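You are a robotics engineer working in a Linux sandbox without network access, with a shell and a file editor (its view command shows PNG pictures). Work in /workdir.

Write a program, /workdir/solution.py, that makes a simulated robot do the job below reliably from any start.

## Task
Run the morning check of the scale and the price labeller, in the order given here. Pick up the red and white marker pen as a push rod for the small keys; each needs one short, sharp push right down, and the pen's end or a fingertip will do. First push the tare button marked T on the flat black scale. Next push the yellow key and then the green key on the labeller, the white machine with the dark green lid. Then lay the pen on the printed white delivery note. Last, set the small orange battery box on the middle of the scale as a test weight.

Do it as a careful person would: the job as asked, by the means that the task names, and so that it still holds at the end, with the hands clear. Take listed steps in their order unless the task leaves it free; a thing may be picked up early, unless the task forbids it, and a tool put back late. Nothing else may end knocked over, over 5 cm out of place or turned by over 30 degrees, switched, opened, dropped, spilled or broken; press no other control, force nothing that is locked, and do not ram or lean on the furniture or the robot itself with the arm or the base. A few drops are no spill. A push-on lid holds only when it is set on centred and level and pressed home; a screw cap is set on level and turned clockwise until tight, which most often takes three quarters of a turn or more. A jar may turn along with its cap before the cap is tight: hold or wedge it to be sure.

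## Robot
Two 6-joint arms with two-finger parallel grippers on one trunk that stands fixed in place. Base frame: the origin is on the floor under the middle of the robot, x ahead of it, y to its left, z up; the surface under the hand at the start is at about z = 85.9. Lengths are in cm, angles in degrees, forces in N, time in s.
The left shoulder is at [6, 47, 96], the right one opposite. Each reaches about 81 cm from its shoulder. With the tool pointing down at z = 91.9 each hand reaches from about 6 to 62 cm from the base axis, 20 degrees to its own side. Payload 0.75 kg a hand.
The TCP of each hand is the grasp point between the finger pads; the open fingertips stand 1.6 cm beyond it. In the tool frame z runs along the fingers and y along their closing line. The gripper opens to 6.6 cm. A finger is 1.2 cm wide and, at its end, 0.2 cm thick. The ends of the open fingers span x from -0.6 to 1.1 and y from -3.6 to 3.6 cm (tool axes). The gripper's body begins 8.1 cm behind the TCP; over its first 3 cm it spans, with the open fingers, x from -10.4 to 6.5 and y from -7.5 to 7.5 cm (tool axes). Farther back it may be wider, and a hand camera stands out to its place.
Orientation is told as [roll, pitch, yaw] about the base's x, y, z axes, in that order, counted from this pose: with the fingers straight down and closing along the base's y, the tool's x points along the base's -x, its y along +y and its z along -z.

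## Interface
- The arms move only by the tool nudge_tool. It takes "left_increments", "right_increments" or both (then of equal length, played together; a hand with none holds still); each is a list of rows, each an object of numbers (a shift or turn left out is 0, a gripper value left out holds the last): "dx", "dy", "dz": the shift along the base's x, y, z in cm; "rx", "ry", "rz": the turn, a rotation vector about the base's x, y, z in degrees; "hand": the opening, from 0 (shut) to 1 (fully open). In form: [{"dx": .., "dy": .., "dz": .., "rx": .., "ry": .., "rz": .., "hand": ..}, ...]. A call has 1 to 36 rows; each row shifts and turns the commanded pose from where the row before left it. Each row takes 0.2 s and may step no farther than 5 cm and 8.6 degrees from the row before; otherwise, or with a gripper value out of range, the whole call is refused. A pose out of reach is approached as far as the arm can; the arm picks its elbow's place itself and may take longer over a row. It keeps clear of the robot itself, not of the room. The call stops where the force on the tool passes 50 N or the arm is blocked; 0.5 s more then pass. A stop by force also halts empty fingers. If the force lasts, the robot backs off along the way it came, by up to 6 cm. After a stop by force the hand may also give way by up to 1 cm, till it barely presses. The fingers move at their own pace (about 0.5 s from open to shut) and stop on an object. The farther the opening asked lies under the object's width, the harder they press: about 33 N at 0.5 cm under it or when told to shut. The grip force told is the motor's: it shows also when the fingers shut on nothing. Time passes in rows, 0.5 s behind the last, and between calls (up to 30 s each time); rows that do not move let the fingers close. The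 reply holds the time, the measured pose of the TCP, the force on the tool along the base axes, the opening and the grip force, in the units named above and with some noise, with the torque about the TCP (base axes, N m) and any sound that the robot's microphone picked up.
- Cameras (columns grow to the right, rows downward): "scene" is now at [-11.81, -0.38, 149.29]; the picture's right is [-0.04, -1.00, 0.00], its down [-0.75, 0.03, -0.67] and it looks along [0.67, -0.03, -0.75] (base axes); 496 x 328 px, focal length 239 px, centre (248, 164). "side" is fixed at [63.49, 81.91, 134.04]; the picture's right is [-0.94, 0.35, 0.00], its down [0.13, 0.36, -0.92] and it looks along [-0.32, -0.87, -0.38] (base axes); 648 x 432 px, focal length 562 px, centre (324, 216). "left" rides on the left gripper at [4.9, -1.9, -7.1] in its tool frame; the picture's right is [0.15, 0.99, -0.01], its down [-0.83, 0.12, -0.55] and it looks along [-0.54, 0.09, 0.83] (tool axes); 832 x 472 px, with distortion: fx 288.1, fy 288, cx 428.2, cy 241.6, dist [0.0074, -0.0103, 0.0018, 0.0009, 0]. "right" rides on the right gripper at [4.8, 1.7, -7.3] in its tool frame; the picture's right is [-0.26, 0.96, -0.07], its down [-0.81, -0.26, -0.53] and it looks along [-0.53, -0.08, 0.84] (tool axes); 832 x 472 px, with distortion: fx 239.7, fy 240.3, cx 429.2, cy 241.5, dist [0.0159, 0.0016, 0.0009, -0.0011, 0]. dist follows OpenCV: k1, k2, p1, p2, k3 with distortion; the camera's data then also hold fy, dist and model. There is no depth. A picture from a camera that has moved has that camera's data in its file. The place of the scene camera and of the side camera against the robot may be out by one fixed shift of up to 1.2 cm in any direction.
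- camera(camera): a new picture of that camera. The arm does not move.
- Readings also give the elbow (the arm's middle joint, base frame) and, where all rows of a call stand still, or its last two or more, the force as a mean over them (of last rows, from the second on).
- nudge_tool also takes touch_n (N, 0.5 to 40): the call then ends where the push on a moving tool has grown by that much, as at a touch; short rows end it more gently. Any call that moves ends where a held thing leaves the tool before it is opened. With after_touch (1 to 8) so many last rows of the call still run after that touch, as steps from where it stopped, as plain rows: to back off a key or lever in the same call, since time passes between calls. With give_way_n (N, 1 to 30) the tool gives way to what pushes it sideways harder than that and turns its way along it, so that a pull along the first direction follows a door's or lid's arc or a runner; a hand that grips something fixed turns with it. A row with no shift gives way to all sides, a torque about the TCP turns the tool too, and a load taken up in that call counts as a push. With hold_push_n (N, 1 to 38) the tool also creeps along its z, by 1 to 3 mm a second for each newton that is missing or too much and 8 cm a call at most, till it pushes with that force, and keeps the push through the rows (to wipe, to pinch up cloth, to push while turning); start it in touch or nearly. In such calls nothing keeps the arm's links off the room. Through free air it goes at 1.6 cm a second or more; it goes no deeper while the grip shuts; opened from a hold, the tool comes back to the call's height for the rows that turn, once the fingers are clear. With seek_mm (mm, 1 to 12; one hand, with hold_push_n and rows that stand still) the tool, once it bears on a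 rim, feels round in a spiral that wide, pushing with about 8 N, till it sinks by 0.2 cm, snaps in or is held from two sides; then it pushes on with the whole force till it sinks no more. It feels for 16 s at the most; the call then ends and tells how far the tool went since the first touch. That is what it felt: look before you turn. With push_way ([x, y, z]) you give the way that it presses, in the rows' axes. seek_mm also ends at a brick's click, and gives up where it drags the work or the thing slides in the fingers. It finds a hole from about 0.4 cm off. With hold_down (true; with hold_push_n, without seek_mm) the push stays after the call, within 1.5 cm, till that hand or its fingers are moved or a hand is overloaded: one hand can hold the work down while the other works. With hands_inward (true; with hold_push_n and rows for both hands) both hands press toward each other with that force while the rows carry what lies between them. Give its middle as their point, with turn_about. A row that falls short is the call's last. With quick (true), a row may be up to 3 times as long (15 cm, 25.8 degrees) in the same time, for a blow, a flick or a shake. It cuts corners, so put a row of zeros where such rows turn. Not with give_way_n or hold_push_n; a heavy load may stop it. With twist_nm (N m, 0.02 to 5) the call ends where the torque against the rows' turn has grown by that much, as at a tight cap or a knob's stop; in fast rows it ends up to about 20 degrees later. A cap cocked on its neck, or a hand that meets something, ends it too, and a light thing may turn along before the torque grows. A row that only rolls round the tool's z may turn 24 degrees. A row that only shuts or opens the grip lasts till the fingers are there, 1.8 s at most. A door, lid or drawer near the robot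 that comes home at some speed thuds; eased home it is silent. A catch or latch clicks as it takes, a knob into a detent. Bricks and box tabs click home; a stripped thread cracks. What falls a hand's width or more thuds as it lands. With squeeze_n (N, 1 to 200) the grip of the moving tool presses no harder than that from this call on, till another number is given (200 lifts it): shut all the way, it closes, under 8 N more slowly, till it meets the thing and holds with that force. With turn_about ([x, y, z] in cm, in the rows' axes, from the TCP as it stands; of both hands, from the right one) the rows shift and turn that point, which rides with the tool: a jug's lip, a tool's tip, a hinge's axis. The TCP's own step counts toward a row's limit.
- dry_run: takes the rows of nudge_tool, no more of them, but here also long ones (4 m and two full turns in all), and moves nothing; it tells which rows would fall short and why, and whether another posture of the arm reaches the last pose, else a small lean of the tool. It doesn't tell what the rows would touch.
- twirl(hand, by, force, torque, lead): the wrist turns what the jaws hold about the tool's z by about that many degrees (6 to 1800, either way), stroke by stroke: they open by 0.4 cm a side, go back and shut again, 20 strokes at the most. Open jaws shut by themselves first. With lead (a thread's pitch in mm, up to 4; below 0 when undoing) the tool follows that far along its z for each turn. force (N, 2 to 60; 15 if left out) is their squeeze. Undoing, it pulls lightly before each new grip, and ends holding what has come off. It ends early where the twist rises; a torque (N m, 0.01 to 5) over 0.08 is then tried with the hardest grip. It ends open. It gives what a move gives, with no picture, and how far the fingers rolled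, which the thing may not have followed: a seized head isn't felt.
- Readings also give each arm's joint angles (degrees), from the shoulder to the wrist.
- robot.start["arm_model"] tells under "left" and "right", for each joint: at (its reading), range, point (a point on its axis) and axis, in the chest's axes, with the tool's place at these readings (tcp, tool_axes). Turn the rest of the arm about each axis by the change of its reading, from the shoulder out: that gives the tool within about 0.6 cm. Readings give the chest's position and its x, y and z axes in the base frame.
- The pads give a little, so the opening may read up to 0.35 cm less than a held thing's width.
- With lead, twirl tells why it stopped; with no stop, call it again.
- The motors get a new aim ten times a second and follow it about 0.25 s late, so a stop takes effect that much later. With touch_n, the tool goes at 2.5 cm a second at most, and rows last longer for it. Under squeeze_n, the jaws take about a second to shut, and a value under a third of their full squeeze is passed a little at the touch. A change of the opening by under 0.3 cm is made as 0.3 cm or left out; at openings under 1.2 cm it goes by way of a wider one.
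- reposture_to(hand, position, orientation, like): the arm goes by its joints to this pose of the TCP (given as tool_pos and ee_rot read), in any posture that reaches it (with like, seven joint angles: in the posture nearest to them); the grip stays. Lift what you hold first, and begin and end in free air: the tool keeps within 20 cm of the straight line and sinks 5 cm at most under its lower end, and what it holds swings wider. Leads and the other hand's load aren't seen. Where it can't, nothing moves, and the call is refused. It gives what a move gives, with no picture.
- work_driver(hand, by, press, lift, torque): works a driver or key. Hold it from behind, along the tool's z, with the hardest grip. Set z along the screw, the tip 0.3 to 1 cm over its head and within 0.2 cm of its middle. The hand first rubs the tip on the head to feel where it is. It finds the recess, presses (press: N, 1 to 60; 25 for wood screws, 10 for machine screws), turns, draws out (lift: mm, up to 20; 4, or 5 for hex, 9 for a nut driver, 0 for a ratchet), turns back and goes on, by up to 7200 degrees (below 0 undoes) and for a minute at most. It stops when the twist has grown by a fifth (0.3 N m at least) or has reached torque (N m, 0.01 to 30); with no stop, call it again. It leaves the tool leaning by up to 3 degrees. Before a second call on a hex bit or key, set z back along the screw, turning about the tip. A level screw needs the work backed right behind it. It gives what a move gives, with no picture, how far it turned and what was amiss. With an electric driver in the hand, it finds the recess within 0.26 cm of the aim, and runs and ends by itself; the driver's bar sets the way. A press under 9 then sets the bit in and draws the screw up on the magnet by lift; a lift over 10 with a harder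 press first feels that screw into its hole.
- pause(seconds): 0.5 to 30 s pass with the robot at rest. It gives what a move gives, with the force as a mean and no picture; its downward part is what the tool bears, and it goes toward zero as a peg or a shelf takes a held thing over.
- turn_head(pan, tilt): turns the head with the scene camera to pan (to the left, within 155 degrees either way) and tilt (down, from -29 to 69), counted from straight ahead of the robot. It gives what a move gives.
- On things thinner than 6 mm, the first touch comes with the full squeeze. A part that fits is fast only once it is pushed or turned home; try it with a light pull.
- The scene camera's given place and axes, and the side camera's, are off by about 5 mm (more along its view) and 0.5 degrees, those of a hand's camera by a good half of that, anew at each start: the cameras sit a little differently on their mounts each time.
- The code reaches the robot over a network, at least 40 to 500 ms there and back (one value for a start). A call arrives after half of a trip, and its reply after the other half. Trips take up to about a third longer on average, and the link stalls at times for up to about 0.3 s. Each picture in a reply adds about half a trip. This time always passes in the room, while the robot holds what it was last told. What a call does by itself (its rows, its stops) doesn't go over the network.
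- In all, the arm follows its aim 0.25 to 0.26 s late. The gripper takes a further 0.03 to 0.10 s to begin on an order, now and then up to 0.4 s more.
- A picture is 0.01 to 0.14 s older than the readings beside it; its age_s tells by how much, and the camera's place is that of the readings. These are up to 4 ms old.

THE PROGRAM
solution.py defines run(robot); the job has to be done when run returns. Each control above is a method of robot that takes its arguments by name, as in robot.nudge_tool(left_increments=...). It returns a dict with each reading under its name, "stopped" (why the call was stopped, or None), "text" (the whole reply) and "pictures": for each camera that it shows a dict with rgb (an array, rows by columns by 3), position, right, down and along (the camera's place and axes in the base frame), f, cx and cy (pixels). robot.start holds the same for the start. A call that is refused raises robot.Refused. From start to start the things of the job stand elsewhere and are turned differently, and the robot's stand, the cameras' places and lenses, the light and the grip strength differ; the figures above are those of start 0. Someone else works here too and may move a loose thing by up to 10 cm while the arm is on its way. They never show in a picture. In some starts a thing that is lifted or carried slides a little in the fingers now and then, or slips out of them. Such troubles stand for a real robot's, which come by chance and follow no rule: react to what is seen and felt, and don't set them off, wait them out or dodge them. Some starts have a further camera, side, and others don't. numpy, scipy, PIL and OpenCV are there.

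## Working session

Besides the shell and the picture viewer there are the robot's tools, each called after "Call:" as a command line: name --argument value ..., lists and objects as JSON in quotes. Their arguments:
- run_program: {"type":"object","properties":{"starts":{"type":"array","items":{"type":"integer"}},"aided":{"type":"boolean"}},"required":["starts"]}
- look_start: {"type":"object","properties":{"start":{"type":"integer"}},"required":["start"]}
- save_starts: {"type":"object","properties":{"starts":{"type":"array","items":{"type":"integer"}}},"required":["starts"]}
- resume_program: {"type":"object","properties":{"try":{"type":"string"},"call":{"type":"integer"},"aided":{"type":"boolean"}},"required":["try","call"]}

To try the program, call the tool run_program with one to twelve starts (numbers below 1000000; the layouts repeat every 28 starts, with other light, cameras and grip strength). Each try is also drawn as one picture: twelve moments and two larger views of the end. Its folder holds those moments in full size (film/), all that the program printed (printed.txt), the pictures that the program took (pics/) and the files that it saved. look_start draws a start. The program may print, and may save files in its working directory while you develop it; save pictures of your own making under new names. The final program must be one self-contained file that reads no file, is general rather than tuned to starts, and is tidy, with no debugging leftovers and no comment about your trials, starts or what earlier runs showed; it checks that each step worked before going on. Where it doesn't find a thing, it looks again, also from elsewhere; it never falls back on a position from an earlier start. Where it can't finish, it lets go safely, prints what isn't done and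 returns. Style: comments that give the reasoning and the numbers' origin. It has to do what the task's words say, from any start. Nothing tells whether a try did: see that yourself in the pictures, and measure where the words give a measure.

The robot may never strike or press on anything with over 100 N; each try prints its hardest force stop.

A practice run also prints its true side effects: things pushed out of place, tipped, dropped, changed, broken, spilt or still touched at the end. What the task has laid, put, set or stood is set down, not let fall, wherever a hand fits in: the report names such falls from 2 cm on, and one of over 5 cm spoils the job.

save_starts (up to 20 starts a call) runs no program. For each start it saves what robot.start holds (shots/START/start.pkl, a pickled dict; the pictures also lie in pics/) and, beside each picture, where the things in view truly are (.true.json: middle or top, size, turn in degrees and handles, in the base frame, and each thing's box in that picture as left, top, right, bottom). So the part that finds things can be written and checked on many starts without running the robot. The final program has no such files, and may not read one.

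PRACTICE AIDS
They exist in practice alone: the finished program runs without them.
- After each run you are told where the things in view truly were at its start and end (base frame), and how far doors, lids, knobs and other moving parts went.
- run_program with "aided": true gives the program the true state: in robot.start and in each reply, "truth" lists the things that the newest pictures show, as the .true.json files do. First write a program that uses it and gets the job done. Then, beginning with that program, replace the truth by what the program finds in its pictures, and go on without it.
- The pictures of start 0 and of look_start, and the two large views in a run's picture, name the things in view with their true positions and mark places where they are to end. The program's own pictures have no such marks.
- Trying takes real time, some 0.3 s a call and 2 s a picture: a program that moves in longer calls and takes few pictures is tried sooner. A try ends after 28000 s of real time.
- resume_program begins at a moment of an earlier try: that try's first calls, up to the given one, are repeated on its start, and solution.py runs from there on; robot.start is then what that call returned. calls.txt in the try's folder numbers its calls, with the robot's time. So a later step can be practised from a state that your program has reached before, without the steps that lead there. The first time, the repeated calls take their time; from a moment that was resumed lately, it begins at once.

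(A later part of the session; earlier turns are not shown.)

```bash
cd /workdir && sed -n 1,520p solution.py
```

```text
"""The morning check of the scale and the price labeller.

The left hand picks up the marker pen. The keys lie beyond that hand's reach, so it keeps
the pen while the right hand's shut fingertips push T, yellow and green; a key's click tells
that it went right down. The left hand then lays the pen on the delivery note, and the
battery box goes onto the middle of the scale, by way of the bench if neither arm reaches both.

The scene camera finds everything roughly and checks the results. A hand's camera finds each
thing again just before it is touched. Things are set down by touch.

Lengths are in cm, angles in degrees and forces in N throughout.
"""

import copy
from functools import partial

import cv2
import numpy as np
from scipy import ndimage
from scipy.optimize import least_squares
from scipy.spatial.transform import Rotation
from scipy.stats import siegelslopes

# Nominal sizes of the things, measured on the things themselves. They may differ by
# some percent, so they serve as priors only.
PEN_LENGTH, PEN_RADIUS = 13.5, 0.9
BOX_SIZE = (9.5, 5.2, 4.0)
NOTE_SIZE = (21.0, 14.8)                # an A5 sheet
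SCALE_SIZE = (17.0, 22.0, 1.8)          # the display lies at its -y end
TARE_AT = (5.5, -8.6, 2.1)              # top of the T button, from the scale's foot centre
PAN_AT = (0.0, 1.8, 1.8)                # middle of the weighing surface, beside the display
KEY_SPACING, KEY_HEIGHT = 5.5, 10.35    # the labeller's keys; height over the bench
BENCH_GUESS = 86.0                      # the task's figure, good to 1 cm; refined from near

UP = np.array([0.0, 0.0, 1.0])
FINGERS_DOWN = np.diag([-1.0, 1.0, -1.0])


class Trouble(Exception):
    """A step cannot be finished."""


# ---------------------------------------------------------------- geometry

def turn(vector):
    """Rotation matrix (or a stack of them) of a rotation vector in degrees."""
    return Rotation.from_rotvec(vector, degrees=True).as_matrix()


def turn_vector(matrix):
    return Rotation.from_matrix(matrix).as_rotvec(degrees=True)


def about_z(angle):
    return turn(np.multiply.outer(angle, UP))


def about_y(angle):
    return turn(np.multiply.outer(angle, [0.0, 1.0, 0.0]))


def about_x(angle):
    return turn(np.multiply.outer(angle, [1.0, 0.0, 0.0]))


def heading(vector):
    return np.degrees(np.arctan2(vector[..., 1], vector[..., 0]))


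def arc_cosine(value):
    return np.degrees(np.arccos(np.clip(value, -1, 1)))


def wrap(angle, period=360.0):
    return (angle + period / 2) % period - period / 2


def length(vector):
    return np.linalg.norm(vector, axis=-1)


def unit(vector):
    return vector / length(vector)[..., None]


def at_height(point, z):
    return np.array([point[0], point[1], z])


def ring(radius, count=16):
    angles = np.linspace(0, 2 * np.pi, count, endpoint=False)
    return radius * np.stack([np.cos(angles), np.sin(angles)], axis=-1)


def attitude(yaw, lean=0.0, roll=0.0):
    """Tool axes: fingers down, rolled about themselves, leant towards +x, then yawed."""
    return about_z(yaw) @ about_y(-lean) @ about_z(roll) @ FINGERS_DOWN


class Block:
    """An upright cuboid: the centre of its foot, its yaw, its nominal size and the
    factor by which it looks larger than that."""

    def __init__(self, foot, yaw, size, zoom=1.0):
        self.foot, self.size = np.array(foot, float), np.array(size, float)
        self.yaw, self.zoom = float(yaw), zoom

    def point(self, local):
        return self.foot + self.zoom * np.asarray(local, float) @ about_z(self.yaw).T

    def local(self, points):
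        return (points - self.foot) @ about_z(self.yaw) / self.zoom

    def corners(self):
        signs = [(x, y, z) for z in (0, 1) for x, y in ((.5, .5), (-.5, .5), (-.5, -.5), (.5, -.5))]
        return self.point(np.array(signs) * self.size)

    def distance(self, points):
        """Signed distance from the surface, negative inside."""
        over = np.abs(self.local(points) - UP * self.size[2] / 2) - self.size / 2
        return length(np.maximum(over, 0)) + np.minimum(over.max(axis=-1), 0)


# ---------------------------------------------------------------- pictures

def ramp(value, low, high):
    """A soft threshold: 0 at low, 1 at high."""
    return np.clip((value - low) / (high - low), 0, 1)


def disc(radius):
    return cv2.getStructuringElement(cv2.MORPH_ELLIPSE, (2 * int(radius) + 1,) * 2)


def morph(mask, operation, radius):
    return cv2.morphologyEx(mask.astype(np.uint8), operation, disc(radius)) > 0


def largest_patch(mask):
    labels, _ = ndimage.label(mask)
    return labels == np.argmax(np.bincount(labels.ravel(), minlength=2)[1:]) + 1


class View:
    """A picture, its camera and its colours."""

    def __init__(self, picture):
        self.position = np.array(picture["position"], float)
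        self.axes = np.array([picture[k] for k in ("right", "down", "along")], float).T
        self.focal = np.array([picture["f"], picture.get("fy", picture["f"])], float)
        self.centre = np.array([picture["cx"], picture["cy"]], float)
        self.dist = np.array(picture.get("dist", np.zeros(5)), float)
        self.pivot, self.skew = self.position, np.zeros(3)

        # The pale grey bench is the commonest light surface in every view. Dividing by its
        # colour removes the camera's cast and exposure: the bench then reads 1, 1, 1.
        rgb = cv2.GaussianBlur(np.asarray(picture["rgb"], np.float32), (0, 0), 0.6) + 1
        sample = rgb[::4, ::4].reshape(-1, 3)
        tint = np.ptp(sample, axis=1) / sample.max(axis=1)
        sample = sample[tint <= max(0.35, np.median(tint))]
        level = sample.mean(axis=1)
        self.rgb = rgb / np.median(sample[level >= 0.7 * np.percentile(level, 90)], axis=0)
        hue, self.saturation, self.value = cv2.split(cv2.cvtColor(self.rgb, cv2.COLOR_RGB2HSV))
        self.hue = wrap(hue - 90) + 90      # no seam at red
        self.grey = self.rgb.min(axis=2)
        self.hidden = np.zeros(hue.shape, bool)

    def skewed(self, skew):
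        """The same view with the hand turned against its readings, about its TCP."""
        other, matrix = copy.copy(self), turn(skew) @ turn(-self.skew)
        other.skew, other.axes = skew, matrix @ self.axes
        other.position = self.pivot + matrix @ (self.position - self.pivot)
        return other

    def pixels(self, points):
        local = (np.asarray(points, float) - self.position) @ self.axes
        x, y = np.moveaxis(local[..., :2] / np.maximum(local[..., 2:], 1e-3), -1, 0)
        k1, k2, p1, p2, k3 = self.dist
        # The lens polynomial folds back outside the picture; capping it keeps such points out.
        r2 = np.minimum(x * x + y * y, 1.1 * np.sum((self.centre / self.focal) ** 2))
        gain = np.maximum(1 + r2 * (k1 + r2 * (k2 + r2 * k3)), 0.6)
        x, y = np.clip(x, -20, 20), np.clip(y, -20, 20)
        bent = np.stack([x * gain + 2 * p1 * x * y + p2 * (r2 + 2 * x * x),
                         y * gain + p1 * (r2 + 2 * y * y) + 2 * p2 * x * y], axis=-1)
        return bent * self.focal + self.centre

    def rays(self, pixels):
        pixels = np.asarray(pixels, float)
        bent = ((pixels - self.centre) / self.focal).reshape(-1, 1, 2)
        flat = cv2.undistortPoints(bent, np.eye(3), self.dist).reshape(pixels.shape)
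        return unit(np.concatenate([flat, np.ones_like(flat[..., :1])], axis=-1) @ self.axes.T)

    def on_level(self, pixels, z):
        """Where the rays through these pixels meet the level plane at height z."""
        rays = self.rays(pixels)
        return self.position + rays * (z - self.position[2]) / np.minimum(rays[..., 2:], -1e-3)

    def shows(self, pixels, margin=0):
        size = np.array(self.rgb.shape[1::-1])
        return np.all((pixels >= margin) & (pixels <= size - 1 - margin), axis=-1)

    def pixels_per_cm(self, point):
        return self.focal[0] / max((point - self.position) @ self.axes[:, 2], 5.0)

    def silhouette(self, points):
        """The pixels covered by the convex body with these corners."""
        mask = np.zeros(self.hidden.shape, np.uint8)
        hull = cv2.convexHull(np.clip(self.pixels(points), -4000, 4000).round().astype(np.int32))
        return cv2.fillConvexPoly(mask, hull, 1) > 0

    def coloured(self, low, high, saturation=0.35):
        """How clearly each pixel has a hue in this range, from 0 to 1."""
        return (((self.hue > low) & (self.hue < high)) * ramp(self.value, 0.15, 0.25)
                * ramp(self.saturation, 0.7 * saturation, 1.3 * saturation))


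class Plan:
    """An area (x from, x to, y from, y to) of a picture and a margin round it, redrawn as seen
    from straight above, true to scale at the height z."""

    def __init__(self, view, z, area, margin=0.0, step=0.4):
        self.step = step
        x, y = np.meshgrid(np.arange(area[0] - margin, area[1] + margin, step),
                           np.arange(area[2] - margin, area[3] + margin, step), indexing="ij")
        self.inner = (x >= area[0]) & (x <= area[1]) & (y >= area[2]) & (y <= area[3])
        self.points = np.stack([x, y, np.full_like(x, z)], axis=-1)
        self.pixels = view.pixels(self.points).astype(np.float32)
        self.seen = view.shows(self.pixels)
        self.seen &= self.layer(view.hidden) < 0.5

    def layer(self, image, unseen=0.4):
        redrawn = cv2.remap(image.astype(np.float32), self.pixels, None, cv2.INTER_LINEAR)
        return np.where(self.seen, redrawn, np.float32(unseen))

    def match(self, parts, yaws):
        """Finds the place and yaw at which a pattern fits best; returns (score, point, yaw).

        Each part is a layer and the rectangles (x, y, half length, half width, in the
        pattern's frame) in which it should be 1. The score is the product of the parts'
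        means, so every part has to be there. What is out of sight counts for less."""
        reach = max(np.hypot(abs(x) + a, abs(y) + b) for _, boxes in parts for x, y, a, b in boxes)
        ticks = np.arange(-np.ceil(reach / self.step), np.ceil(reach / self.step) + 1) * self.step
        grid = np.stack(np.meshgrid(ticks, ticks, indexing="ij"), axis=-1)
        best, weight = (-1.0, None, None), np.float32(np.where(self.seen, 1, 0.3))
        for yaw in yaws:
            local = grid @ about_z(yaw)[:2, :2]
            score = self.inner
            for layer, boxes in parts:
                kernel = sum(ramp((a, b) - np.abs(local - (x, y)), -self.step / 2, self.step / 2)
                             .prod(axis=-1) for x, y, a, b in boxes)
                score = score * np.divide(*(cv2.filter2D(cells, -1, np.float32(kernel))
                                            for cells in (layer * weight, weight)))
            cell = np.unravel_index(np.argmax(score), score.shape)
            if score[cell] > best[0]:
                best = (float(score[cell]), self.points[cell], yaw)
        return best


def frame_around(size, offset, width):
    """Four rectangles that run round a size[0] x size[1] outline, offset outwards."""
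    a, b = size[0] / 2 + offset, size[1] / 2 + offset
    return [(a, 0, width / 2, b - 1.5), (-a, 0, width / 2, b - 1.5),
            (0, b, a - 1.5, width / 2), (0, -b, a - 1.5, width / 2)]


def area_around(point, radius):
    return (point[0] - radius, point[0] + radius, point[1] - radius, point[1] + radius)


def blob_at(view, mask, points, margin):
    """The main patches of the mask on the body with these corners, or None. There may be
    several, since a lamp's glare can cut a thing in two."""
    scale = view.pixels_per_cm(points.mean(axis=0))
    near = cv2.distanceTransform(np.uint8(~view.silhouette(points)), cv2.DIST_L2, 3) / scale
    labels, count = ndimage.label(mask & ~view.hidden & (near < 2 * margin))
    overlap = np.bincount(labels[near < margin], minlength=count + 1)[1:]
    if count == 0 or overlap.max() < 4:
        return None
    return np.isin(labels, np.flatnonzero(overlap > 0.2 * overlap.max()) + 1)


def outline_of(view, blob):
    """Up to 48 pixels on a convex thing's own edge. Dents from print or glare, and the
    stretches where a finger or the picture's border cuts it off, are left out."""
    if blob is None:
        return np.zeros((0, 2))
    edge = np.vstack(cv2.findContours(np.uint8(blob), cv2.RETR_EXTERNAL, cv2.CHAIN_APPROX_NONE)[0])
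    edge = edge[:, 0]
    keep = ((outside_hull(edge, edge) > -2.0) & view.shows(edge, 3)
            & ~morph(view.hidden, cv2.MORPH_DILATE, 3)[edge[:, 1], edge[:, 0]])
    edge = edge[keep].astype(float)
    return edge[::len(edge) // 48 + 1]


def sharpest_steps(view, lines):
    """On each of these lines of points, the pixel where it turns most sharply from dark to
    light. The soft edges of shadows and glare are too gentle to count."""
    pixels = np.float32(view.pixels(lines))
    shade = cv2.GaussianBlur(np.sqrt(view.value), (0, 0), 0.8)
    slopes = np.dstack(np.gradient(shade)[::-1])
    slopes[morph(view.hidden, cv2.MORPH_DILATE, 4)] = 0
    along = unit(pixels[:, -1:] - pixels[:, :1] + 1e-6)
    rise = np.sum(cv2.remap(slopes, pixels, None, cv2.INTER_CUBIC) * along, axis=-1)
    found = pixels[np.arange(len(lines)), rise.argmax(axis=1)]
    return found[(rise.max(axis=1) > 0.02) & view.shows(found, 3)].astype(float)


def outside_hull(corners, pixels):
    """Signed distance of pixels from the convex hull of the corners."""
    hull = corners[cv2.convexHull(corners.astype(np.float32), returnPoints=False)[:, 0]]
    side = np.roll(hull, -1, axis=0) - hull
    normal = unit(np.stack([side[:, 1], -side[:, 0]], axis=-1) + 1e-9)
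    return (pixels @ normal.T - np.sum(hull * normal, axis=1)).max(axis=1)


def fit_outlines(guess, sightings, doubts, skew=None):
    """Fits a thing's place to its outlines; returns (block, skew, share of outline that fits).

    A sighting is (view, corners of a convex part in the thing's frame, outline pixels).
    The doubts tell how far the guess may be out: sideways, in height and in yaw.
    For hand cameras the skew, the 2 to 6 degrees by which the hand is truly turned against
    its readings, is fitted too, starting from the one given. The place found is then the
    one to which the *readings* have to be steered, whatever their own offset."""
    level, height, yaw = doubts
    doubt = np.array([level, level, height, yaw, 0.02] + ([] if skew is None else [3.0] * 3))

    def placed(x):
        return Block(guess.foot + x[:3], guess.yaw + x[3], guess.size, 1 + x[4])

    def misses(x):
        block = placed(x)
        # Edge pixels lie half a pixel inside the true edge.
        return [outside_hull((view if skew is None else view.skewed(x[5:]))
                             .pixels(block.point(part)), outline) + 0.5
                for view, part, outline in sightings if len(outline)]

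    def residuals(x, tolerance):
        # Pixels along one edge err together, so an outline counts as ten measurements at
        # most. The logarithm keeps stray pixels from pulling.
        return np.concatenate([np.sign(m) * tolerance * np.sqrt(
            np.log1p((m / tolerance) ** 2) * min(1, 10 / len(m))) for m in misses(x)] + [x / doubt])

    x = np.zeros(len(doubt))
    x[5:] = 0 if skew is None else skew
    if not misses(x):
        return guess, skew, 0.0
    for tolerance in (8.0, 1.5):
        x = least_squares(residuals, x, args=(tolerance,), x_scale=np.minimum(doubt, 3),
                          ftol=1e-4, max_nfev=30).x
    return placed(x), x[5:], float(np.mean(np.abs(np.concatenate(misses(x))) < 2.5))


# ---------------------------------------------------------------- finding the things
# Each spot_ function searches an area of one picture and returns a Block or None. Each
# _outlines function gives the sightings with which fit_outlines refines that Block.
# The patterns' rectangles are the things' own measures. A score is a product of several
# shares, so even a good one is well under 1. Each limit lies between what the thing scores
# in poor light and what the rest of the bench scores.

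RED_TO_ORANGE = (-25, 32)   # hues: the pen's red lies near 0 and the box near 18, each +-8
YELLOW, GREEN = (32, 65), (95, 165)


def spot_pen(view, bench, area, yaws=range(0, 360, 5)):
    """A long red cap, a white barrel and a short red plug, with no red beside or beyond."""
    plan = Plan(view, bench + PEN_RADIUS, area, 11)
    middle = plan.points.mean(axis=(0, 1))
    # Whatever is warm and wider than the pen is the box or a bottle.
    wide = morph(plan.layer(orange_blobs(view, middle), 0) > 0.5, cv2.MORPH_CLOSE, 1)
    narrow = ~morph(morph(ndimage.binary_fill_holes(wide), cv2.MORPH_OPEN, 4), cv2.MORPH_DILATE, 2)
    not_orange = ramp(view.hue, 20, 10)
    # From afar the plug may be a single pixel, so a faint tint has to do for it. From near
    # it is sure to show, and settles which way round the pen lies.
    red, tinted = (narrow * plan.layer(view.coloured(*RED_TO_ORANGE, least) * not_orange, 0.1)
                   for least in (0.3, 0.09))
    doubt = 0.1 if view.pixels_per_cm(middle) > 7 else 0.4
    white = plan.layer(ramp(view.grey, 0.3, 1.25), 0.55)
    # Unlike the red bottles in their tote, the pen lies on open, light ground.
    ground = plan.layer(ramp(view.grey, 0.55, 0.85), 0.6)
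    score, point, yaw = plan.match(
        [(red, [(4.4, 0, 2.3, 0.7)]), (white, [(-2.0, 0, 3.6, 0.6)]),
         (doubt + (1 - doubt) * tinted, [(-6.5, 0, 0.6, 0.6)]),
         (1 - red, [(8.2, 0, 0.5, 0.8), (-8.2, 0, 0.5, 0.8)]),
         (1 - red, [(4.4, 1.7, 2.3, 0.5), (4.4, -1.7, 2.3, 0.5)]),
         (0.2 + 0.8 * ground, [(2, 3, 7, 1.5), (2, -3, 7, 1.5)])], yaws)
    if score > 0.12:
        return Block(at_height(point, bench), yaw, (PEN_LENGTH, 2 * PEN_RADIUS, 2 * PEN_RADIUS))
    return None


def pen_outlines(view, pen):
    """The cap, without its thin clip, and the plug; each given by (x, radius) sections."""
    red, per_cm = view.coloured(*RED_TO_ORANGE) > 0.5, view.pixels_per_cm(pen.foot)
    hues = view.hue[red & view.silhouette(pen.corners())]
    if len(hues):
        red &= view.hue < np.percentile(hues, 30) + 9                           # not the box
    red |= morph(red, cv2.MORPH_CLOSE, 0.25 * per_cm) & (view.value > 0.8)      # highlights
    thick = morph(red, cv2.MORPH_OPEN, 0.25 * per_cm)
    sightings = []
    for mask, sections in ((thick, ((2.05, 0.92), (6.3, 0.88), (6.75, 0.55))),
                           (red, ((-6.75, 0.75), (-5.95, 0.8)))):
        part = np.array([(x, y, z + PEN_RADIUS) for x, radius in sections for y, z in ring(radius)])
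        sightings.append((view, part, outline_of(view, blob_at(view, mask, pen.point(part), 0.6))))
    return sightings


def spot_note(view, bench, area):
    """The paper is only a fifth lighter than the bench and shadows are stronger than that,
    so it is found by the step in brightness along its edges."""
    plan = Plan(view, bench, area, 14)
    grey = cv2.morphologyEx(plan.layer(view.grey, 0), cv2.MORPH_CLOSE, disc(1))
    plain = np.float32(morph(grey > 0.6, cv2.MORPH_ERODE, 1))
    surround = (cv2.GaussianBlur(grey * plain, (0, 0), 4) + 1e-4) / (
        cv2.GaussianBlur(plain, (0, 0), 4) + 1e-4)
    contrast = cv2.GaussianBlur(plain * (grey / surround - 1), (0, 0), 0.7)
    lighter, darker = (np.where(plain > 0, ramp(sign * contrast, 0.005, 0.025), np.float32(0.35))
                       for sign in (1, -1))
    score, point, yaw = plan.match([(lighter, frame_around(NOTE_SIZE, -0.7, 0.8)),
                                    (darker, frame_around(NOTE_SIZE, 0.7, 0.8))], range(0, 180, 3))
    return Block(point, yaw, (*NOTE_SIZE, 0)) if score > 0.36 else None


def spot_scale(view, bench, area):
    """A black slab on the light bench, with a light display at one end."""
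    plan = Plan(view, bench + SCALE_SIZE[2], area, 17)
    light = plan.layer(ramp(view.value, 0.4, 0.6), 0.5)
    # The maker's name at the other end is light too, but its thin letters blur to grey.
    bright = plan.layer(ramp(view.grey, 0.55, 0.9), 0.3)
    score, point, yaw = plan.match(
        [(1 - light, frame_around(SCALE_SIZE, -0.6, 0.8)), (1 - bright, [(0, 0.5, 7, 7)]),
         (light, frame_around(SCALE_SIZE, 1.8, 3.0)), (bright, [(0, TARE_AT[1], 3.0, 1.3)]),
         (1 - bright, [(-6, TARE_AT[1], 1.5, 1.3), (6, TARE_AT[1], 1.5, 1.3)])], range(0, 360, 4))
    return Block(at_height(point, bench), yaw, SCALE_SIZE) if score > 0.24 else None


def thin_strokes(view, near):
    """How much lighter than their ground the strokes of lettering near this point are.
    A lamp's glare on the scale's glass is as light as the T, but has no such strokes."""
    radius = max(2, 0.3 * view.pixels_per_cm(near))
    return cv2.morphologyEx(view.value, cv2.MORPH_TOPHAT, disc(radius))


def spot_tare(view, scale):
    """A hand's camera sees only one end of the scale, and so places it by the letter T."""
    button = scale.point(TARE_AT)
    plan = Plan(view, button[2], area_around(button, 5), 2, 0.08)
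    strokes = plan.layer(ramp(thin_strokes(view, button), 0.08, 0.25), 0.3)
    dark = plan.layer(ramp(view.value, 0.7, 0.4))
    score, point, _ = plan.match(
        [(strokes, [(0, 0.36, 0.4, 0.09)]), (strokes, [(0, -0.1, 0.1, 0.35)]),
         (1 - strokes, [(-0.8, -0.3, 0.4, 0.3), (0.8, -0.3, 0.4, 0.3)]),
         (1 - strokes, [(0, -1.1, 1, 0.35), (0, 1.1, 1, 0.35)]),
         (0.5 + 0.5 * dark, [(0, 0, 1.5, 1.5)])], [scale.yaw])
    return Block(scale.foot + point - button, scale.yaw, scale.size) if score > 0.5 else None


def scale_outlines(view, scale):
    """The slab with its 2 cm corners and, from near, the letter T."""
    half = np.array(SCALE_SIZE[:2]) / 2 - 2.0
    slab = np.array([(*(np.sign(p) * half + p), z)
                     for p in ring(2.0, 24) + 1e-6 for z in (0.6, 1.7)])
    letter = np.array([(-0.4, 0.45, 0), (0.4, 0.45, 0), (0.4, 0.28, 0), (0.1, -0.45, 0),
                       (-0.1, -0.45, 0), (-0.4, 0.28, 0)]) + TARE_AT
    # Lines across the rim, from 2 cm inside it to 2 cm outside.
    rim = ring(1.0, 96)
    rim /= np.abs(rim / (half + 2.0)).max(axis=1, keepdims=True)
    inner = np.clip(rim, -half, half)
    lines = np.linspace(inner, inner + 4 * unit(rim - inner), 160, axis=1)
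    sightings = [(view, slab, sharpest_steps(view, scale.point(np.insert(lines, 2, 1.5, axis=2))))]
    per_cm = view.pixels_per_cm(scale.point(TARE_AT))
    near = morph(view.silhouette(scale.point(letter)), cv2.MORPH_DILATE, 0.7 * per_cm)
    if per_cm > 7 and near.any():
        strokes = thin_strokes(view, scale.point(TARE_AT))
        light = strokes > max(0.2, strokes[near].max() / 2)
        blob = blob_at(view, light, scale.point(letter), 0.6)
        sightings.append((view, letter, outline_of(view, blob)))
    return sightings


def spot_keys(view, bench, area):
    """The labeller's white ledge with its two keys, in front of the dark lid. The Block's
    foot lies midway under the keys, the yellow one at -y, and its x runs into the machine."""
    plan = Plan(view, bench + KEY_HEIGHT, area, 13, 0.3)
    # From afar the green key's white lettering washes it out to a faint tint.
    yellow, green = (plan.layer(view.coloured(*hues, saturation=least), 0.2)
                     for hues, least in ((YELLOW, 0.3), (GREEN, 0.1)))
    light = plan.layer(ramp(view.grey, 0.4, 0.65), 0.5)
    score, point, yaw = plan.match(
        [(yellow, [(0, -KEY_SPACING / 2, 1, 1)]), (0.2 + 0.8 * green, [(0, KEY_SPACING / 2, 1, 1)]),
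         (light, [(-0.5, 0, 1.2, 0.8)]), (1 - light, [(7.5, 0, 4.5, 5)])], range(-60, 61, 3))
    return Block(at_height(point, bench), yaw, (4.4, 10.6, KEY_HEIGHT)) if score > 0.15 else None


def key_outlines(view, keys):
    sightings = []
    for hues, side in ((YELLOW, -1), (GREEN, 1)):
        part = np.array([(x, y + side * KEY_SPACING / 2, KEY_HEIGHT - drop)
                         for x, y in ring(1.2, 24) for drop in (0, 0.3)])
        colour = morph(view.coloured(*hues) > 0.5, cv2.MORPH_CLOSE, 3)
        blob = blob_at(view, colour, keys.point(part), 1.0)
        sightings.append((view, part, outline_of(view, blob)))
    return sightings


def orange_blobs(view, near):
    """Warm patches, closed over the box's white edges and lettering."""
    warm = view.coloured(*RED_TO_ORANGE) > 0.5
    return morph(warm, cv2.MORPH_CLOSE, max(1, 0.45 * view.pixels_per_cm(near)))


def without_pen(view, blob):
    """Takes out a pen cap that touches the box in the picture: it is the redder by far."""
    warm = blob & (view.saturation > 0.35)
    redder = warm & (view.hue < np.median(view.hue[warm if warm.any() else blob]) - 9)
    rest = morph(blob & ~morph(redder, cv2.MORPH_OPEN, 1), cv2.MORPH_OPEN, 1)
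    return largest_patch(rest) if rest.any() else blob


def spot_box(view, bench, area):
    """The orange patch whose outline is that of the box, lying on any of its faces."""
```

View /workdir/runs/034_start5041/film.png

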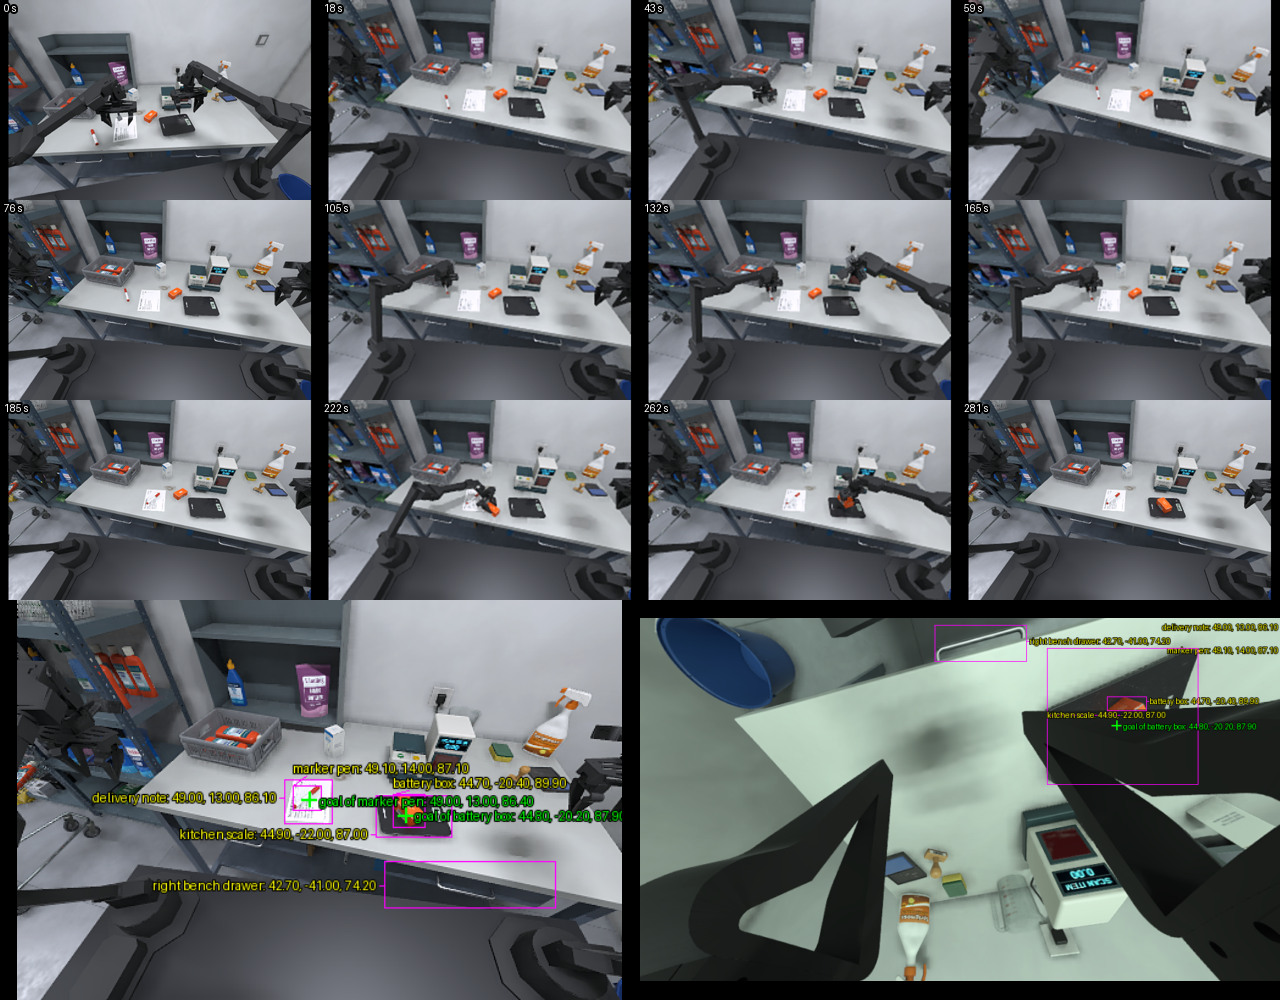

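```bash
cd /workdir && sed -n 520,1000p solution.py
```

```text
    """The orange patch whose outline is that of the box, lying on any of its faces."""
    middle = np.array([(area[0] + area[1]) / 2, (area[2] + area[3]) / 2, bench])
    labels, _ = ndimage.label(orange_blobs(view, middle))
    a, b, c = BOX_SIZE
    best, best_score = None, 0.55
    for label in np.flatnonzero(np.bincount(labels.ravel()) > 60)[1:]:
        blob = without_pen(view, labels == label)
        hull = cv2.convexHull(cv2.findNonZero(np.uint8(blob)))
        footprint = view.on_level(hull[:, 0], bench + c / 2)
        x, y = footprint.mean(axis=0)[:2]
        # The largest face has 49 cm2; a slanting view adds the sides and a finger hides some.
        if not (area[0] < x < area[1] and area[2] < y < area[3]
                and 25 < cv2.contourArea(np.float32(footprint[:, :2])) < 190):
            continue
        outline = outline_of(view, blob)
        filled = cv2.fillConvexPoly(np.zeros(blob.shape, np.uint8), hull, 1) > 0
        # The orange bottles lie in a grey tote and the box in the open.
        around = morph(filled, cv2.MORPH_DILATE, 2 * view.pixels_per_cm(footprint[0])) & ~filled
        in_open = 0.75 + 0.25 * np.mean((view.grey[around] > 0.7) | view.hidden[around])
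        for size, handicap in (((a, b, c), 0), ((a, c, b), 0.04), ((b, c, a), 0.06)):
            for yaw in (0, 60, 120):
                guess = Block((x, y, bench), yaw, size)
                sighting = (view, guess.local(guess.corners()), outline)
                box = fit_outlines(guess, [sighting], (30, 1, 90))[0]
                drawn = view.silhouette(box.corners())
                overlap = (drawn & filled & ~view.hidden).sum() / (
                    ((drawn | filled) & ~view.hidden).sum() + 1)
                score = overlap * in_open - handicap - 0.02 * abs(box.foot[2] - bench)
                if score > best_score:
                    best, best_score = box, score
    return best


def box_outlines(view, box):
    blob = blob_at(view, orange_blobs(view, box.foot), box.corners(), 1.0)
    outline = outline_of(view, None if blob is None else without_pen(view, blob))
    return [(view, box.local(box.corners()), outline)]


class BenchMap:
    """Where the bench is bare, and where something tall (the tote, a carton) may stand."""

    AREA = (10, 95, -55, 85)
    TALL = 12.5     # the tote and the bulb carton are 11 and 11.5 cm high

    def __init__(self, view, bench, known_things):
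        self.plan = Plan(view, bench, self.AREA, step=0.5)
        # Bare bench is light, colourless and smooth; the arms' shadows on it are smooth too.
        shade = cv2.GaussianBlur(np.log(view.grey), (0, 0), 0.8)
        steps = cv2.morphologyEx(shade, cv2.MORPH_GRADIENT, disc(1))
        light = (view.grey > 0.45) & (view.saturation < 0.2)
        marked = ~light | (steps > max(0.05, 3.5 * np.median(steps[light])))
        self.bare = self.plan.layer(~morph(marked, cv2.MORPH_CLOSE, 3), 0) > 0.5
        for thing in known_things:
            marked &= ~morph(view.silhouette(thing.corners()), cv2.MORPH_DILATE, 3)
        # Closing fills a carton's plain faces; eroding takes off the width of the edges' blur.
        marked = morph(morph(marked, cv2.MORPH_CLOSE, 4), cv2.MORPH_ERODE, 1)
        # Something tall can stand only where the whole column above the spot is marked.
        column = np.mean([Plan(view, bench + z, self.AREA, step=0.5).layer(marked, 0)
                          for z in np.linspace(0, 11, 12)], axis=0)
        # The dark floor in front of the bench is marked as well, but is no obstacle.
        x, y = self.plan.points[..., 0], self.plan.points[..., 1]
        first = np.argmax(largest_patch(morph(self.bare, cv2.MORPH_OPEN, 2)), axis=0)
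        middle = np.abs(y[0] - 10) < 40
        slope, offset = siegelslopes(x[first, 0][middle], y[0][middle])
        self.inland = x - offset - slope * y        # distance behind the bench's front edge
        self.tall = morph(column > 0.88, cv2.MORPH_OPEN, 1) & (self.inland > 3)
        self.room = ndimage.distance_transform_edt(~self.tall) * self.plan.step

    def at(self, layer, points):
        cells = np.rint((points - self.plan.points[0, 0])[..., :2] / self.plan.step).astype(int)
        cells = np.clip(cells, 0, np.array(layer.shape) - 1)
        return layer[cells[..., 0], cells[..., 1]]

    def distance(self, points):
        above = np.maximum(points[..., 2] - self.plan.points[0, 0, 2] - self.TALL, 0)
        return np.hypot(self.at(self.room, points), above)


# ---------------------------------------------------------------- the arms

FULL_OPENING, FULL_SQUEEZE = 6.6, 200
# The straighter the elbow, the larger the force along the arm that the joints' friction
# feigns: 20 N at a bend of 80 degrees, and up to the 50 N that stop a move under 38.
EASY_ELBOW = 42.0
# A finger's cross sections in the tool frame, read off pictures of the hand:
# z, least x, greatest x, thickness. The first is the fingertip.
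FINGER = ((1.6, -0.1, 0.83, 0.15), (0.0, -0.75, 1.4, 0.95), (-1.6, -1.4, 2.0, 1.8),
          (-3.5, -2.2, 3.0, 2.9), (-5.5, -2.4, 2.2, 3.0))
TIP_Z, TIP_NEAR_X, TIP_FAR_X = FINGER[0][:3]
# Points on the rest of the hand: rail, bracket, camera and wrist.
HAND_BODY = np.array(
    [(x, y, z) for x in (-3, 2.5) for y in np.linspace(-7.5, 7.5, 7) for z in (-8.1, -11)]
    + [(x, y, z) for x, z in ((-6, -10), (-9.5, -8.1), (-10.4, -11)) for y in (-2.2, 2.2)]
    + [(x, y, z) for x, z in ((5, -6.3), (6.7, -7.8)) for y in (-2.5, 0, 2.5)]
    + [(x, y, z) for x, y in ring(4.0, 6) for z in (-15, -21)])


def finger_points(width, side):
    return np.array([(x, side * (width / 2 + y), z) for z, low, high, thickness in FINGER
                     for x in (low, high) for y in (0, thickness)])


def fingertip(axes):
    """From the TCP to the point of the fingers' ends that meets a level surface first."""
    tipped = np.clip(axes[..., 2, 0] / 0.3, -1, 1)
    x = (TIP_NEAR_X + TIP_FAR_X) / 2 - tipped * (TIP_FAR_X - TIP_NEAR_X) / 2
    return x[..., None] * axes[..., 0] + TIP_Z * axes[..., 2]


class Arm:
    """One arm: its readings, its reach, its moves and its camera."""

    def __init__(self, robot, side):
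        self.robot, self.side = robot, side
        model = robot.start["arm_model"][side]
        shoulder, elbow, wrist = np.array(model["point"], float)[[1, 3, 5]]
        self.shoulder = shoulder + robot.start["chest position"]
        self.upper, self.fore = length(elbow - shoulder), length(wrist - elbow)
        self.hand_length = length(np.array(model["tcp"]) - wrist)
        self.lag = np.zeros(6)      # by how much each joint trails its command
        self.load = None
        self.read(robot.start)

        view = View(robot.start["pictures"][side])
        self.mount = (view.position - self.position) @ self.axes
        self.mount_axes = self.axes.T @ view.axes
        self.mount_error, self.tip_sightings = np.zeros(3), []
        self.skew = np.zeros(3)
        self.calibrate(view, self.position, self.axes)

    def read(self, reply):
        self.reply = reply
        self.position = np.array(reply[self.side + "_tool_pos"], float)
        euler = Rotation.from_euler("xyz", reply[self.side + "_ee_rot"], degrees=True)
        self.axes = euler.as_matrix() @ FINGERS_DOWN
        self.width = reply[self.side + "_grip_width"]

    # ---- reach

    def joints_for(self, position, axes):
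        """Inverse kinematics: waist, shoulder, elbow, forearm roll, wrist bend, hand roll.
        Shoulder and elbow count from the upright and from the stretched arm."""
        wrist = position - self.hand_length * axes[..., 2] - self.shoulder
        span = length(wrist)
        slope = arc_cosine(wrist[..., 2] / span)
        rise, fall = (arc_cosine((a * a + span ** 2 - b * b) / (2 * a * span))
                      for a, b in ((self.upper, self.fore), (self.fore, self.upper)))
        forearm = about_z(heading(wrist)) @ about_y(slope + fall)
        hand = np.swapaxes(forearm, -1, -2) @ axes
        # Rather than roll the forearm right over, the wrist bends backward.
        way = np.where(np.abs(heading(hand[..., 2])) > 120, -1, 1)
        return np.stack([heading(wrist), slope - rise, rise + fall,
                         heading(way[..., None] * hand[..., 2]), way * arc_cosine(hand[..., 2, 2]),
                         heading(way[..., None] * hand[..., 2, :] * (-1, 1, 0))], axis=-1)

    def pose_for(self, joints):
        waist, shoulder, elbow, fore_roll, bend, hand_roll = joints
        upper = about_z(waist) @ about_y(shoulder)
        forearm = upper @ about_y(elbow)
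        axes = forearm @ about_z(fore_roll) @ about_y(bend) @ about_z(hand_roll)
        return (self.shoulder + self.upper * upper[:, 2] + self.fore * forearm[:, 2]
                + self.hand_length * axes[:, 2]), axes

    def reaches(self, position, axes, elbow=22.0):
        """Whether poses lie some degrees inside all joints' ranges, with neither the elbow
        nor the wrist straight."""
        joints = self.joints_for(position, axes)
        return np.all((joints > (-150, -45, elbow, -100, 12, -168))
                      & (joints < (150, 79, 150, 100, 121, 168)), axis=-1)

    def elbow_for(self, position, axes):
        return self.joints_for(position, axes)[..., 2]

    def within_reach(self, point, axes, offset=(0, 0, 0), elbow=EASY_ELBOW):
        """The pose that has this point at the given offset in its tool frame, with the hand
        leant outward by as much as the arm needs to get there with its elbow bent."""
        outward = unit(np.cross(point - self.shoulder, UP))
        leant = turn(np.outer(np.arange(0, 61, 3), outward)) @ axes
        positions = point - leant @ offset
        ease = self.reaches(positions, leant) * np.minimum(self.elbow_for(positions, leant), elbow)
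        return positions[ease.argmax()], leant[ease.argmax()]

    def raised(self, position, axes, z):
        """The pose over this one at the height z, with the elbow hardly straighter."""
        elbow = min(self.elbow_for(position, axes) - 3, EASY_ELBOW)
        return self.within_reach(at_height(position, z), axes, elbow=elbow)

    def give(self, position):
        """How far the hand yields up or down, in cm per N; measured by pushing on the bench."""
        return length(position - self.shoulder) ** 2 / 20000

    # ---- moves

    def spin_and_swing(self, position, axes):
        """Splits an attitude into a yaw and a lean. The yaw is counted from the arm's own
        direction, so that a path between two yaws never crosses the wrist's end stop."""
        axis = np.cross(-UP, axes[:, 2])
        swing = axis / max(length(axis), 1e-9) * np.degrees(np.arctan2(length(axis), -axes[2, 2]))
        yaw = heading((turn(-swing) @ axes @ FINGERS_DOWN)[:, 0])
        near = heading(position - self.shoulder) - self.joints_for(position, axes)[5]
        return near + wrap(yaw - near), swing

    def path(self, stops, step=3.5):
        """Poses along straight lines through the stops, a row apart."""
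        poses = [(self.position, self.axes)]
        for position, axes in stops:
            start = poses[-1]
            (yaw0, swing0), (yaw1, swing1) = (self.spin_and_swing(*start),
                                              self.spin_and_swing(position, axes))
            angle = np.hypot(yaw1 - yaw0, length(swing1 - swing0))
            count = int(np.ceil(max(length(position - start[0]) / step, angle / 6.5, 1)))
            for share in np.arange(1, count + 1) / count:
                poses.append((start[0] + share * (position - start[0]),
                              turn(swing0 + share * (swing1 - swing0))
                              @ attitude(yaw0 + share * (yaw1 - yaw0))))
        return poses

    def play(self, rows, **options):
        """Runs the rows; tells whether they ran to their end."""
        for first in range(0, len(rows), 36):
            self.read(self.robot.nudge_tool(**{self.side + "_increments": rows[first:first + 36]},
                                            **options))
            if self.reply["stopped"]:
                self.lag = np.zeros(6)
                return False
        return True

    def follow(self, poses):
        """Moves through the poses, given as (position, axes), about a row for each.

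        Friction makes each joint trail its command by a set angle, which adds up to nearly
        2 cm either way at full reach. So the command leads each joint in the direction it
        is to go. The leads were measured by stepping the joints to and fro, and are taken
        a little small so that a correction never overshoots."""
        before = self.joints_for(self.position, self.axes)
        aim, rows = self.pose_for(before + self.lag), []
        for position, axes in poses:
            after, reach = self.joints_for(position, axes), length(position - self.shoulder)
            # The shoulder's friction grows with its torque, and so with the reach.
            lead = np.array([0.1, 0.4 + 0.013 * reach, 0.35, 0.1, 0.2, 0.1])
            sag = self.give(position) * (self.load.weight if self.load else 0)
            droop = np.degrees([0, sag / reach, 0, 0, 0, 0])
            self.lag = np.clip(self.lag + 8 * (after - before), -lead - droop, lead - droop)
            # A nearly straight elbow has to go slowly, or its drag reads as a force stop.
            pace = np.interp(min(after[2], before[2]), (35, 70), (2.5, 12))     # degrees a row
            haste = abs(after[2] - before[2]) / pace
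            last, aim, before = aim, self.pose_for(after + self.lag), after
            change = np.r_[aim[0] - last[0], turn_vector(aim[1] @ last[1].T)]
            # A row may step no farther than 5 cm and 8.6 degrees.
            count = int(max(length(change[:3]) / 4.9, length(change[3:]) / 8.4, haste)) + 1
            row = dict(zip(("dx", "dy", "dz", "rx", "ry", "rz"), (change / count).tolist()))
            rows += [row] * count
        return self.play(rows + [{}])

    def move(self, stops, step=3.5):
        """Moves along straight lines through the stops; tells whether it got to the last.
        A stop while a stretched arm draws back from the work is the friction's doing
        (see EASY_ELBOW), so the move is then taken up again."""
        poses = self.path(stops, step)
        for _ in range(7):
            if self.follow(poses[1:]):
                return True
            elbows = [self.elbow_for(*pose) for pose in poses]
            if elbows[0] >= min(EASY_ELBOW + 10, max(elbows)):
                break
            # At a stop the hand sags by up to 3 cm, which bends the elbow by some 4 degrees.
            # To keep that gain, it climbs back to its height towards the shoulder.
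            inward = self.position + 4 * unit(self.shoulder - self.position)
            climbed = at_height(inward, max(self.position[2], stops[0][0][2]) + 1.5), stops[0][1]
            poses = self.path([climbed, *(stops[1:] or stops)], step)
        return False

    def go(self, position, axes, step=3.5):
        return self.move([(position, axes)], step)

    def settle_at(self, position, axes, tolerances):
        """Goes there and corrects until it is that near: along the fingers' closing line,
        level across that line, and in height. Tells whether the way was free: friction
        leaves it 1.5 cm off at most, and more corrections would press on what is in the way."""
        frame = about_z(heading(axes[:, 1]))
        for _ in range(4):
            if not self.go(position, axes, step=1.5) or length(self.position - position) > 2:
                return False
            if np.all(np.abs((self.position - position) @ frame) < tolerances):
                break
        return True

    def touch_down(self, lowest, sink=0.0):
        """Steps down until the hand, or what it holds, bears on something; tells whether it
        does. The force readings are swamped by the joints' friction, so the touch is told
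        from the hand falling behind its command, at a push of a few newtons."""
        behind = 0.0
        while behind < 0.6:
            before = self.position[2]
            if before < lowest:
                return False
            if not self.play([{"dz": -0.4}]):
                return True
            short = 0.4 - (before - self.position[2])
            behind = behind + short if short > 0.1 else 0.0
        # With the push taken back, the hand sinks only as far as asked when the fingers move.
        self.play([{"dz": behind - sink}])
        return True

    def grip(self, width, squeeze=FULL_SQUEEZE):
        self.play([{"hand": width / FULL_OPENING}, {}, {}], squeeze_n=squeeze)

    # ---- the hand's camera

    def look(self):
        view = View(self.robot.camera(camera=self.side)["pictures"][self.side])
        axes = view.axes @ self.mount_axes.T
        view.pivot = view.position - axes @ self.mount
        if self.load is None:
            self.calibrate(view, view.pivot, axes)
        view.position = view.position + axes @ self.mount_error
        for side in (-1, 1):
            finger = view.pivot + finger_points(self.width, side) @ axes.T
            view.hidden |= morph(view.silhouette(finger), cv2.MORPH_DILATE, 10) & (view.value < 0.6)
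        if self.load is not None:
            view.hidden |= morph(view.silhouette(view.pivot + self.load.body @ axes.T),
                                 cv2.MORPH_DILATE, 20)
        return view.skewed(self.skew)

    def calibrate(self, view, position, axes):
        """The camera sits some 0.2 cm off its given place. The fingertips' corners, whose
        place is known, show by how much whenever they stand against something light."""
        def pixel(x, y, z):
            return view.pixels(position + axes @ (x, y, z))

        grid = np.moveaxis(np.indices(view.value.shape)[::-1], 0, -1)
        for side in (-1, 1) if self.width > 2 else (0,):
            y = side * self.width / 2
            expected = pixel(TIP_FAR_X, y, TIP_Z)
            outward = unit(unit(expected - pixel(TIP_FAR_X + 0.2, y + 0.5 * side, TIP_Z - 1))
                           + unit(expected - pixel(TIP_NEAR_X, y, TIP_Z)))
            radius = 0.9 * view.pixels_per_cm(position + TIP_Z * axes[:, 2])
            window = length(grid - expected) < radius
            black, light = np.percentile(view.value[window], (3, 65))
            dark = window & (view.value < (black + light) / 2)
            if light - black < 0.35:
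                continue
            corner = grid[dark][np.argmax(grid[dark] @ outward)]
            wedge = dark[length(grid - corner) < 0.3 * radius].mean()
            if length(corner - expected) < 0.7 * radius and 0.1 < wedge < 0.45:
                self.tip_sightings.append(((TIP_FAR_X, y, TIP_Z) - self.mount,
                                           view.rays(corner) @ axes))
        if self.tip_sightings:
            tips, rays = np.swapaxes(self.tip_sightings, 0, 1)
            self.mount_error = least_squares(
                lambda error: np.r_[np.cross(tips - error, rays).ravel() / 0.05, error / 0.25],
                np.zeros(3), loss="soft_l1").x


# ---------------------------------------------------------------- planning
# Grasps, places and attitudes are chosen by cost. Each term of a cost is scaled so that 1
# means "noticeably worse than the ideal"; what cannot be done costs infinitely much.

YAWS = np.arange(0.0, 360.0, 10.0)


def with_yaws(feet):
    """Every foot with every yaw."""
    return np.repeat(feet, len(YAWS), axis=0), np.tile(YAWS, len(feet))


def labeller_blocks(keys):
    """The labeller's tower, printer and base, measured from its keys."""
    return [Block(keys.point(foot), keys.yaw, size) for foot, size in (
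        ((6.5, -11.5, 0), (13.4, 11.0, 21.5)), ((6.4, 0, 0), (17.2, 10.6, 10.0)),
        ((8.3, 0, 0), (13.4, 10.6, 11.7)), ((5.0, -6.1, 0), (21.5, 24.0, 3.5)))]


def above(position, axes, height):
    """A place on the way down to a pose. For a leaning hand the way leans half as much,
    which keeps the far side of the bench in reach."""
    forward = axes[..., 2] / -axes[..., 2:, 2] + UP
    return position + height * (UP - 0.5 * forward)


class Grasp:
    """A way to hold a thing across its width. To reach farther, the hand may lean along the
    thing's length or, less gladly since the fingers then close aslant, tilt about it."""

    def __init__(self, name, size, lean, tilt, shift, opening):
        self.name, self.size, self.opening = name, size, opening
        self.way_round = 0.0        # 180 if the hand faces against the thing's own yaw
        self.axes = about_x(tilt) @ attitude(0.0, lean)
        # The lower fingertip goes right down to the bench for the pen, to get under its widest
        # part. On the box, 3 to 4 cm of the pads are enough and keep the camera off the bench.
        slant = abs(self.axes[2, 1])
        depth = min(size[2] - 0.1, min(2.8, 4.2 * np.cos(np.radians(lean))) + 2.5 * slant)
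        to_tips = (depth - slant * opening) / 2 * self.axes[:, 2] / -self.axes[2, 2]
        self.offset = (shift, 0, size[2] - depth / 2) + to_tips - fingertip(self.axes)
        self.rise = depth + 2.0                         # lifts the fingertips 2 cm clear
        self.sink = slant * (opening - size[1]) / 2     # the lower fingertip's rise as it closes
        body = np.array([(x, y, z) for x in np.linspace(-0.5, 0.5, 5) for y in (-0.5, 0.5)
                         for z in (0, 1)]) * size
        self.body = (body - self.offset) @ self.axes    # the thing in the tool frame
        # The box is thin card: 3 N hold it, and from about 10 N on it keeps a dent.
        self.squeeze, self.weight = (6, 4.0) if name == "box" else (FULL_SQUEEZE, 0.2)
        self.lift = 4.0 if name == "box" else 7.0       # well over the scale, or over the box

    def pose(self, foot, yaw):
        """The hand's pose when the thing stands at this foot with this yaw."""
        return foot + about_z(yaw) @ self.offset, about_z(yaw) @ self.axes


def grasp_options(name, size):
    """Rows of (cost, lean, tilt, shift, opening), the cheapest first."""
    if name == "pen":
        # A narrow opening fits in beside other things, but leaves less room for error.
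        tilts, openings, easy_tilt, easy_shift = range(-24, 25, 8), {4.6: 0, 3.2: 0.4}, 16, 2.5
    else:
        # In so light a grip the box would swing down if it were held far from its middle.
        tilts, openings, easy_tilt, easy_shift = range(-18, 19, 6), {FULL_OPENING: 0}, 7, 1.2
    return sorted(
        ((lean / 50) ** 2 + (tilt / easy_tilt) ** 2 + (shift / easy_shift) ** 2 + narrowness,
         lean, tilt, shift, opening)
        for lean in range(-35, 61, 5) for tilt in tilts for opening, narrowness in openings.items()
        for shift in np.linspace(-0.24, 0.24, 5) * size[0])


class Bench:
    """What is known of the bench and the things on it, and the poses that fit in there."""

    def __init__(self):
        self.z, self.things, self.map = BENCH_GUESS, {}, None
        self.surveyed, self.disagreements, self.correction = {}, {}, np.zeros(3)

    def seen_from_afar(self, name, thing):
        self.things[name], self.surveyed[name] = thing, thing.foot - self.correction

    def seen_from_near(self, name, thing):
        """The scene camera is out by up to 3 cm, and by much the same all over the bench.
        So what a hand's camera finds corrects the places of the other things too, unless
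        the difference is so large that the thing must have been moved."""
        difference = thing.foot - self.surveyed[name]
        if length(difference) < 4:
            self.disagreements[name] = difference
            shift = np.median(list(self.disagreements.values()), axis=0) - self.correction
            self.correction += shift
            self.z += shift[2]
            self.map.plan.points += shift
            for other in self.things.values():
                other.foot += shift * (other is not thing)
        self.things[name] = thing

    def blocks(self, ignore=()):
        return [block for name, thing in self.things.items() if name not in ignore
                for block in (labeller_blocks(thing) if name == "keys" else [thing])]

    def crowding(self, positions, axes, width, ignore=(), load=None, fingers=True):
        """How short of room the hand is in each pose: 0 with the wanted gap all round, 1 at
        a touch. The fingers are placed by sight and need less of a gap than the rest."""
        groups = [(HAND_BODY, 3.0)]
        if fingers:
            groups += [(finger_points(width, side), 1.2) for side in (-1, 1)]
        if load is not None:
            groups.append((load.body, 2.0))
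        shape = np.vstack([points for points, _ in groups])
        wanted = np.concatenate([np.full(len(points), gap) for points, gap in groups])
        points = positions[..., None, :] + shape @ np.swapaxes(axes, -1, -2)
        # The map is drawn some 1 cm too wide, by contact shadows and blur.
        room = np.minimum(self.map.distance(points) + 0.1, 99)
        for block in self.blocks((*ignore, "note")):
            room = np.minimum(room, block.distance(points))
        body = len(HAND_BODY)
        room[..., :body] = np.minimum(room[..., :body], 1.5 * (points[..., :body, 2] - self.z))
        return np.maximum(1 - room / wanted, 0).max(axis=-1)

    def pose_costs(self, arm, grasp, feet, yaws):
        """What it costs to hold the thing at each of these places; infinite if impossible."""
        positions, axes = grasp.pose(feet, yaws)
        raised = above(positions, axes, grasp.rise)
        costs = np.full(len(yaws), np.inf)
        able = arm.reaches(positions, axes, 28) & arm.reaches(raised, axes, 25)
        if able.any():
            poses = [(p[able], axes[able]) for p in (positions, raised)]
            crowding = np.maximum(*(self.crowding(*pose, grasp.opening, [grasp.name])
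```

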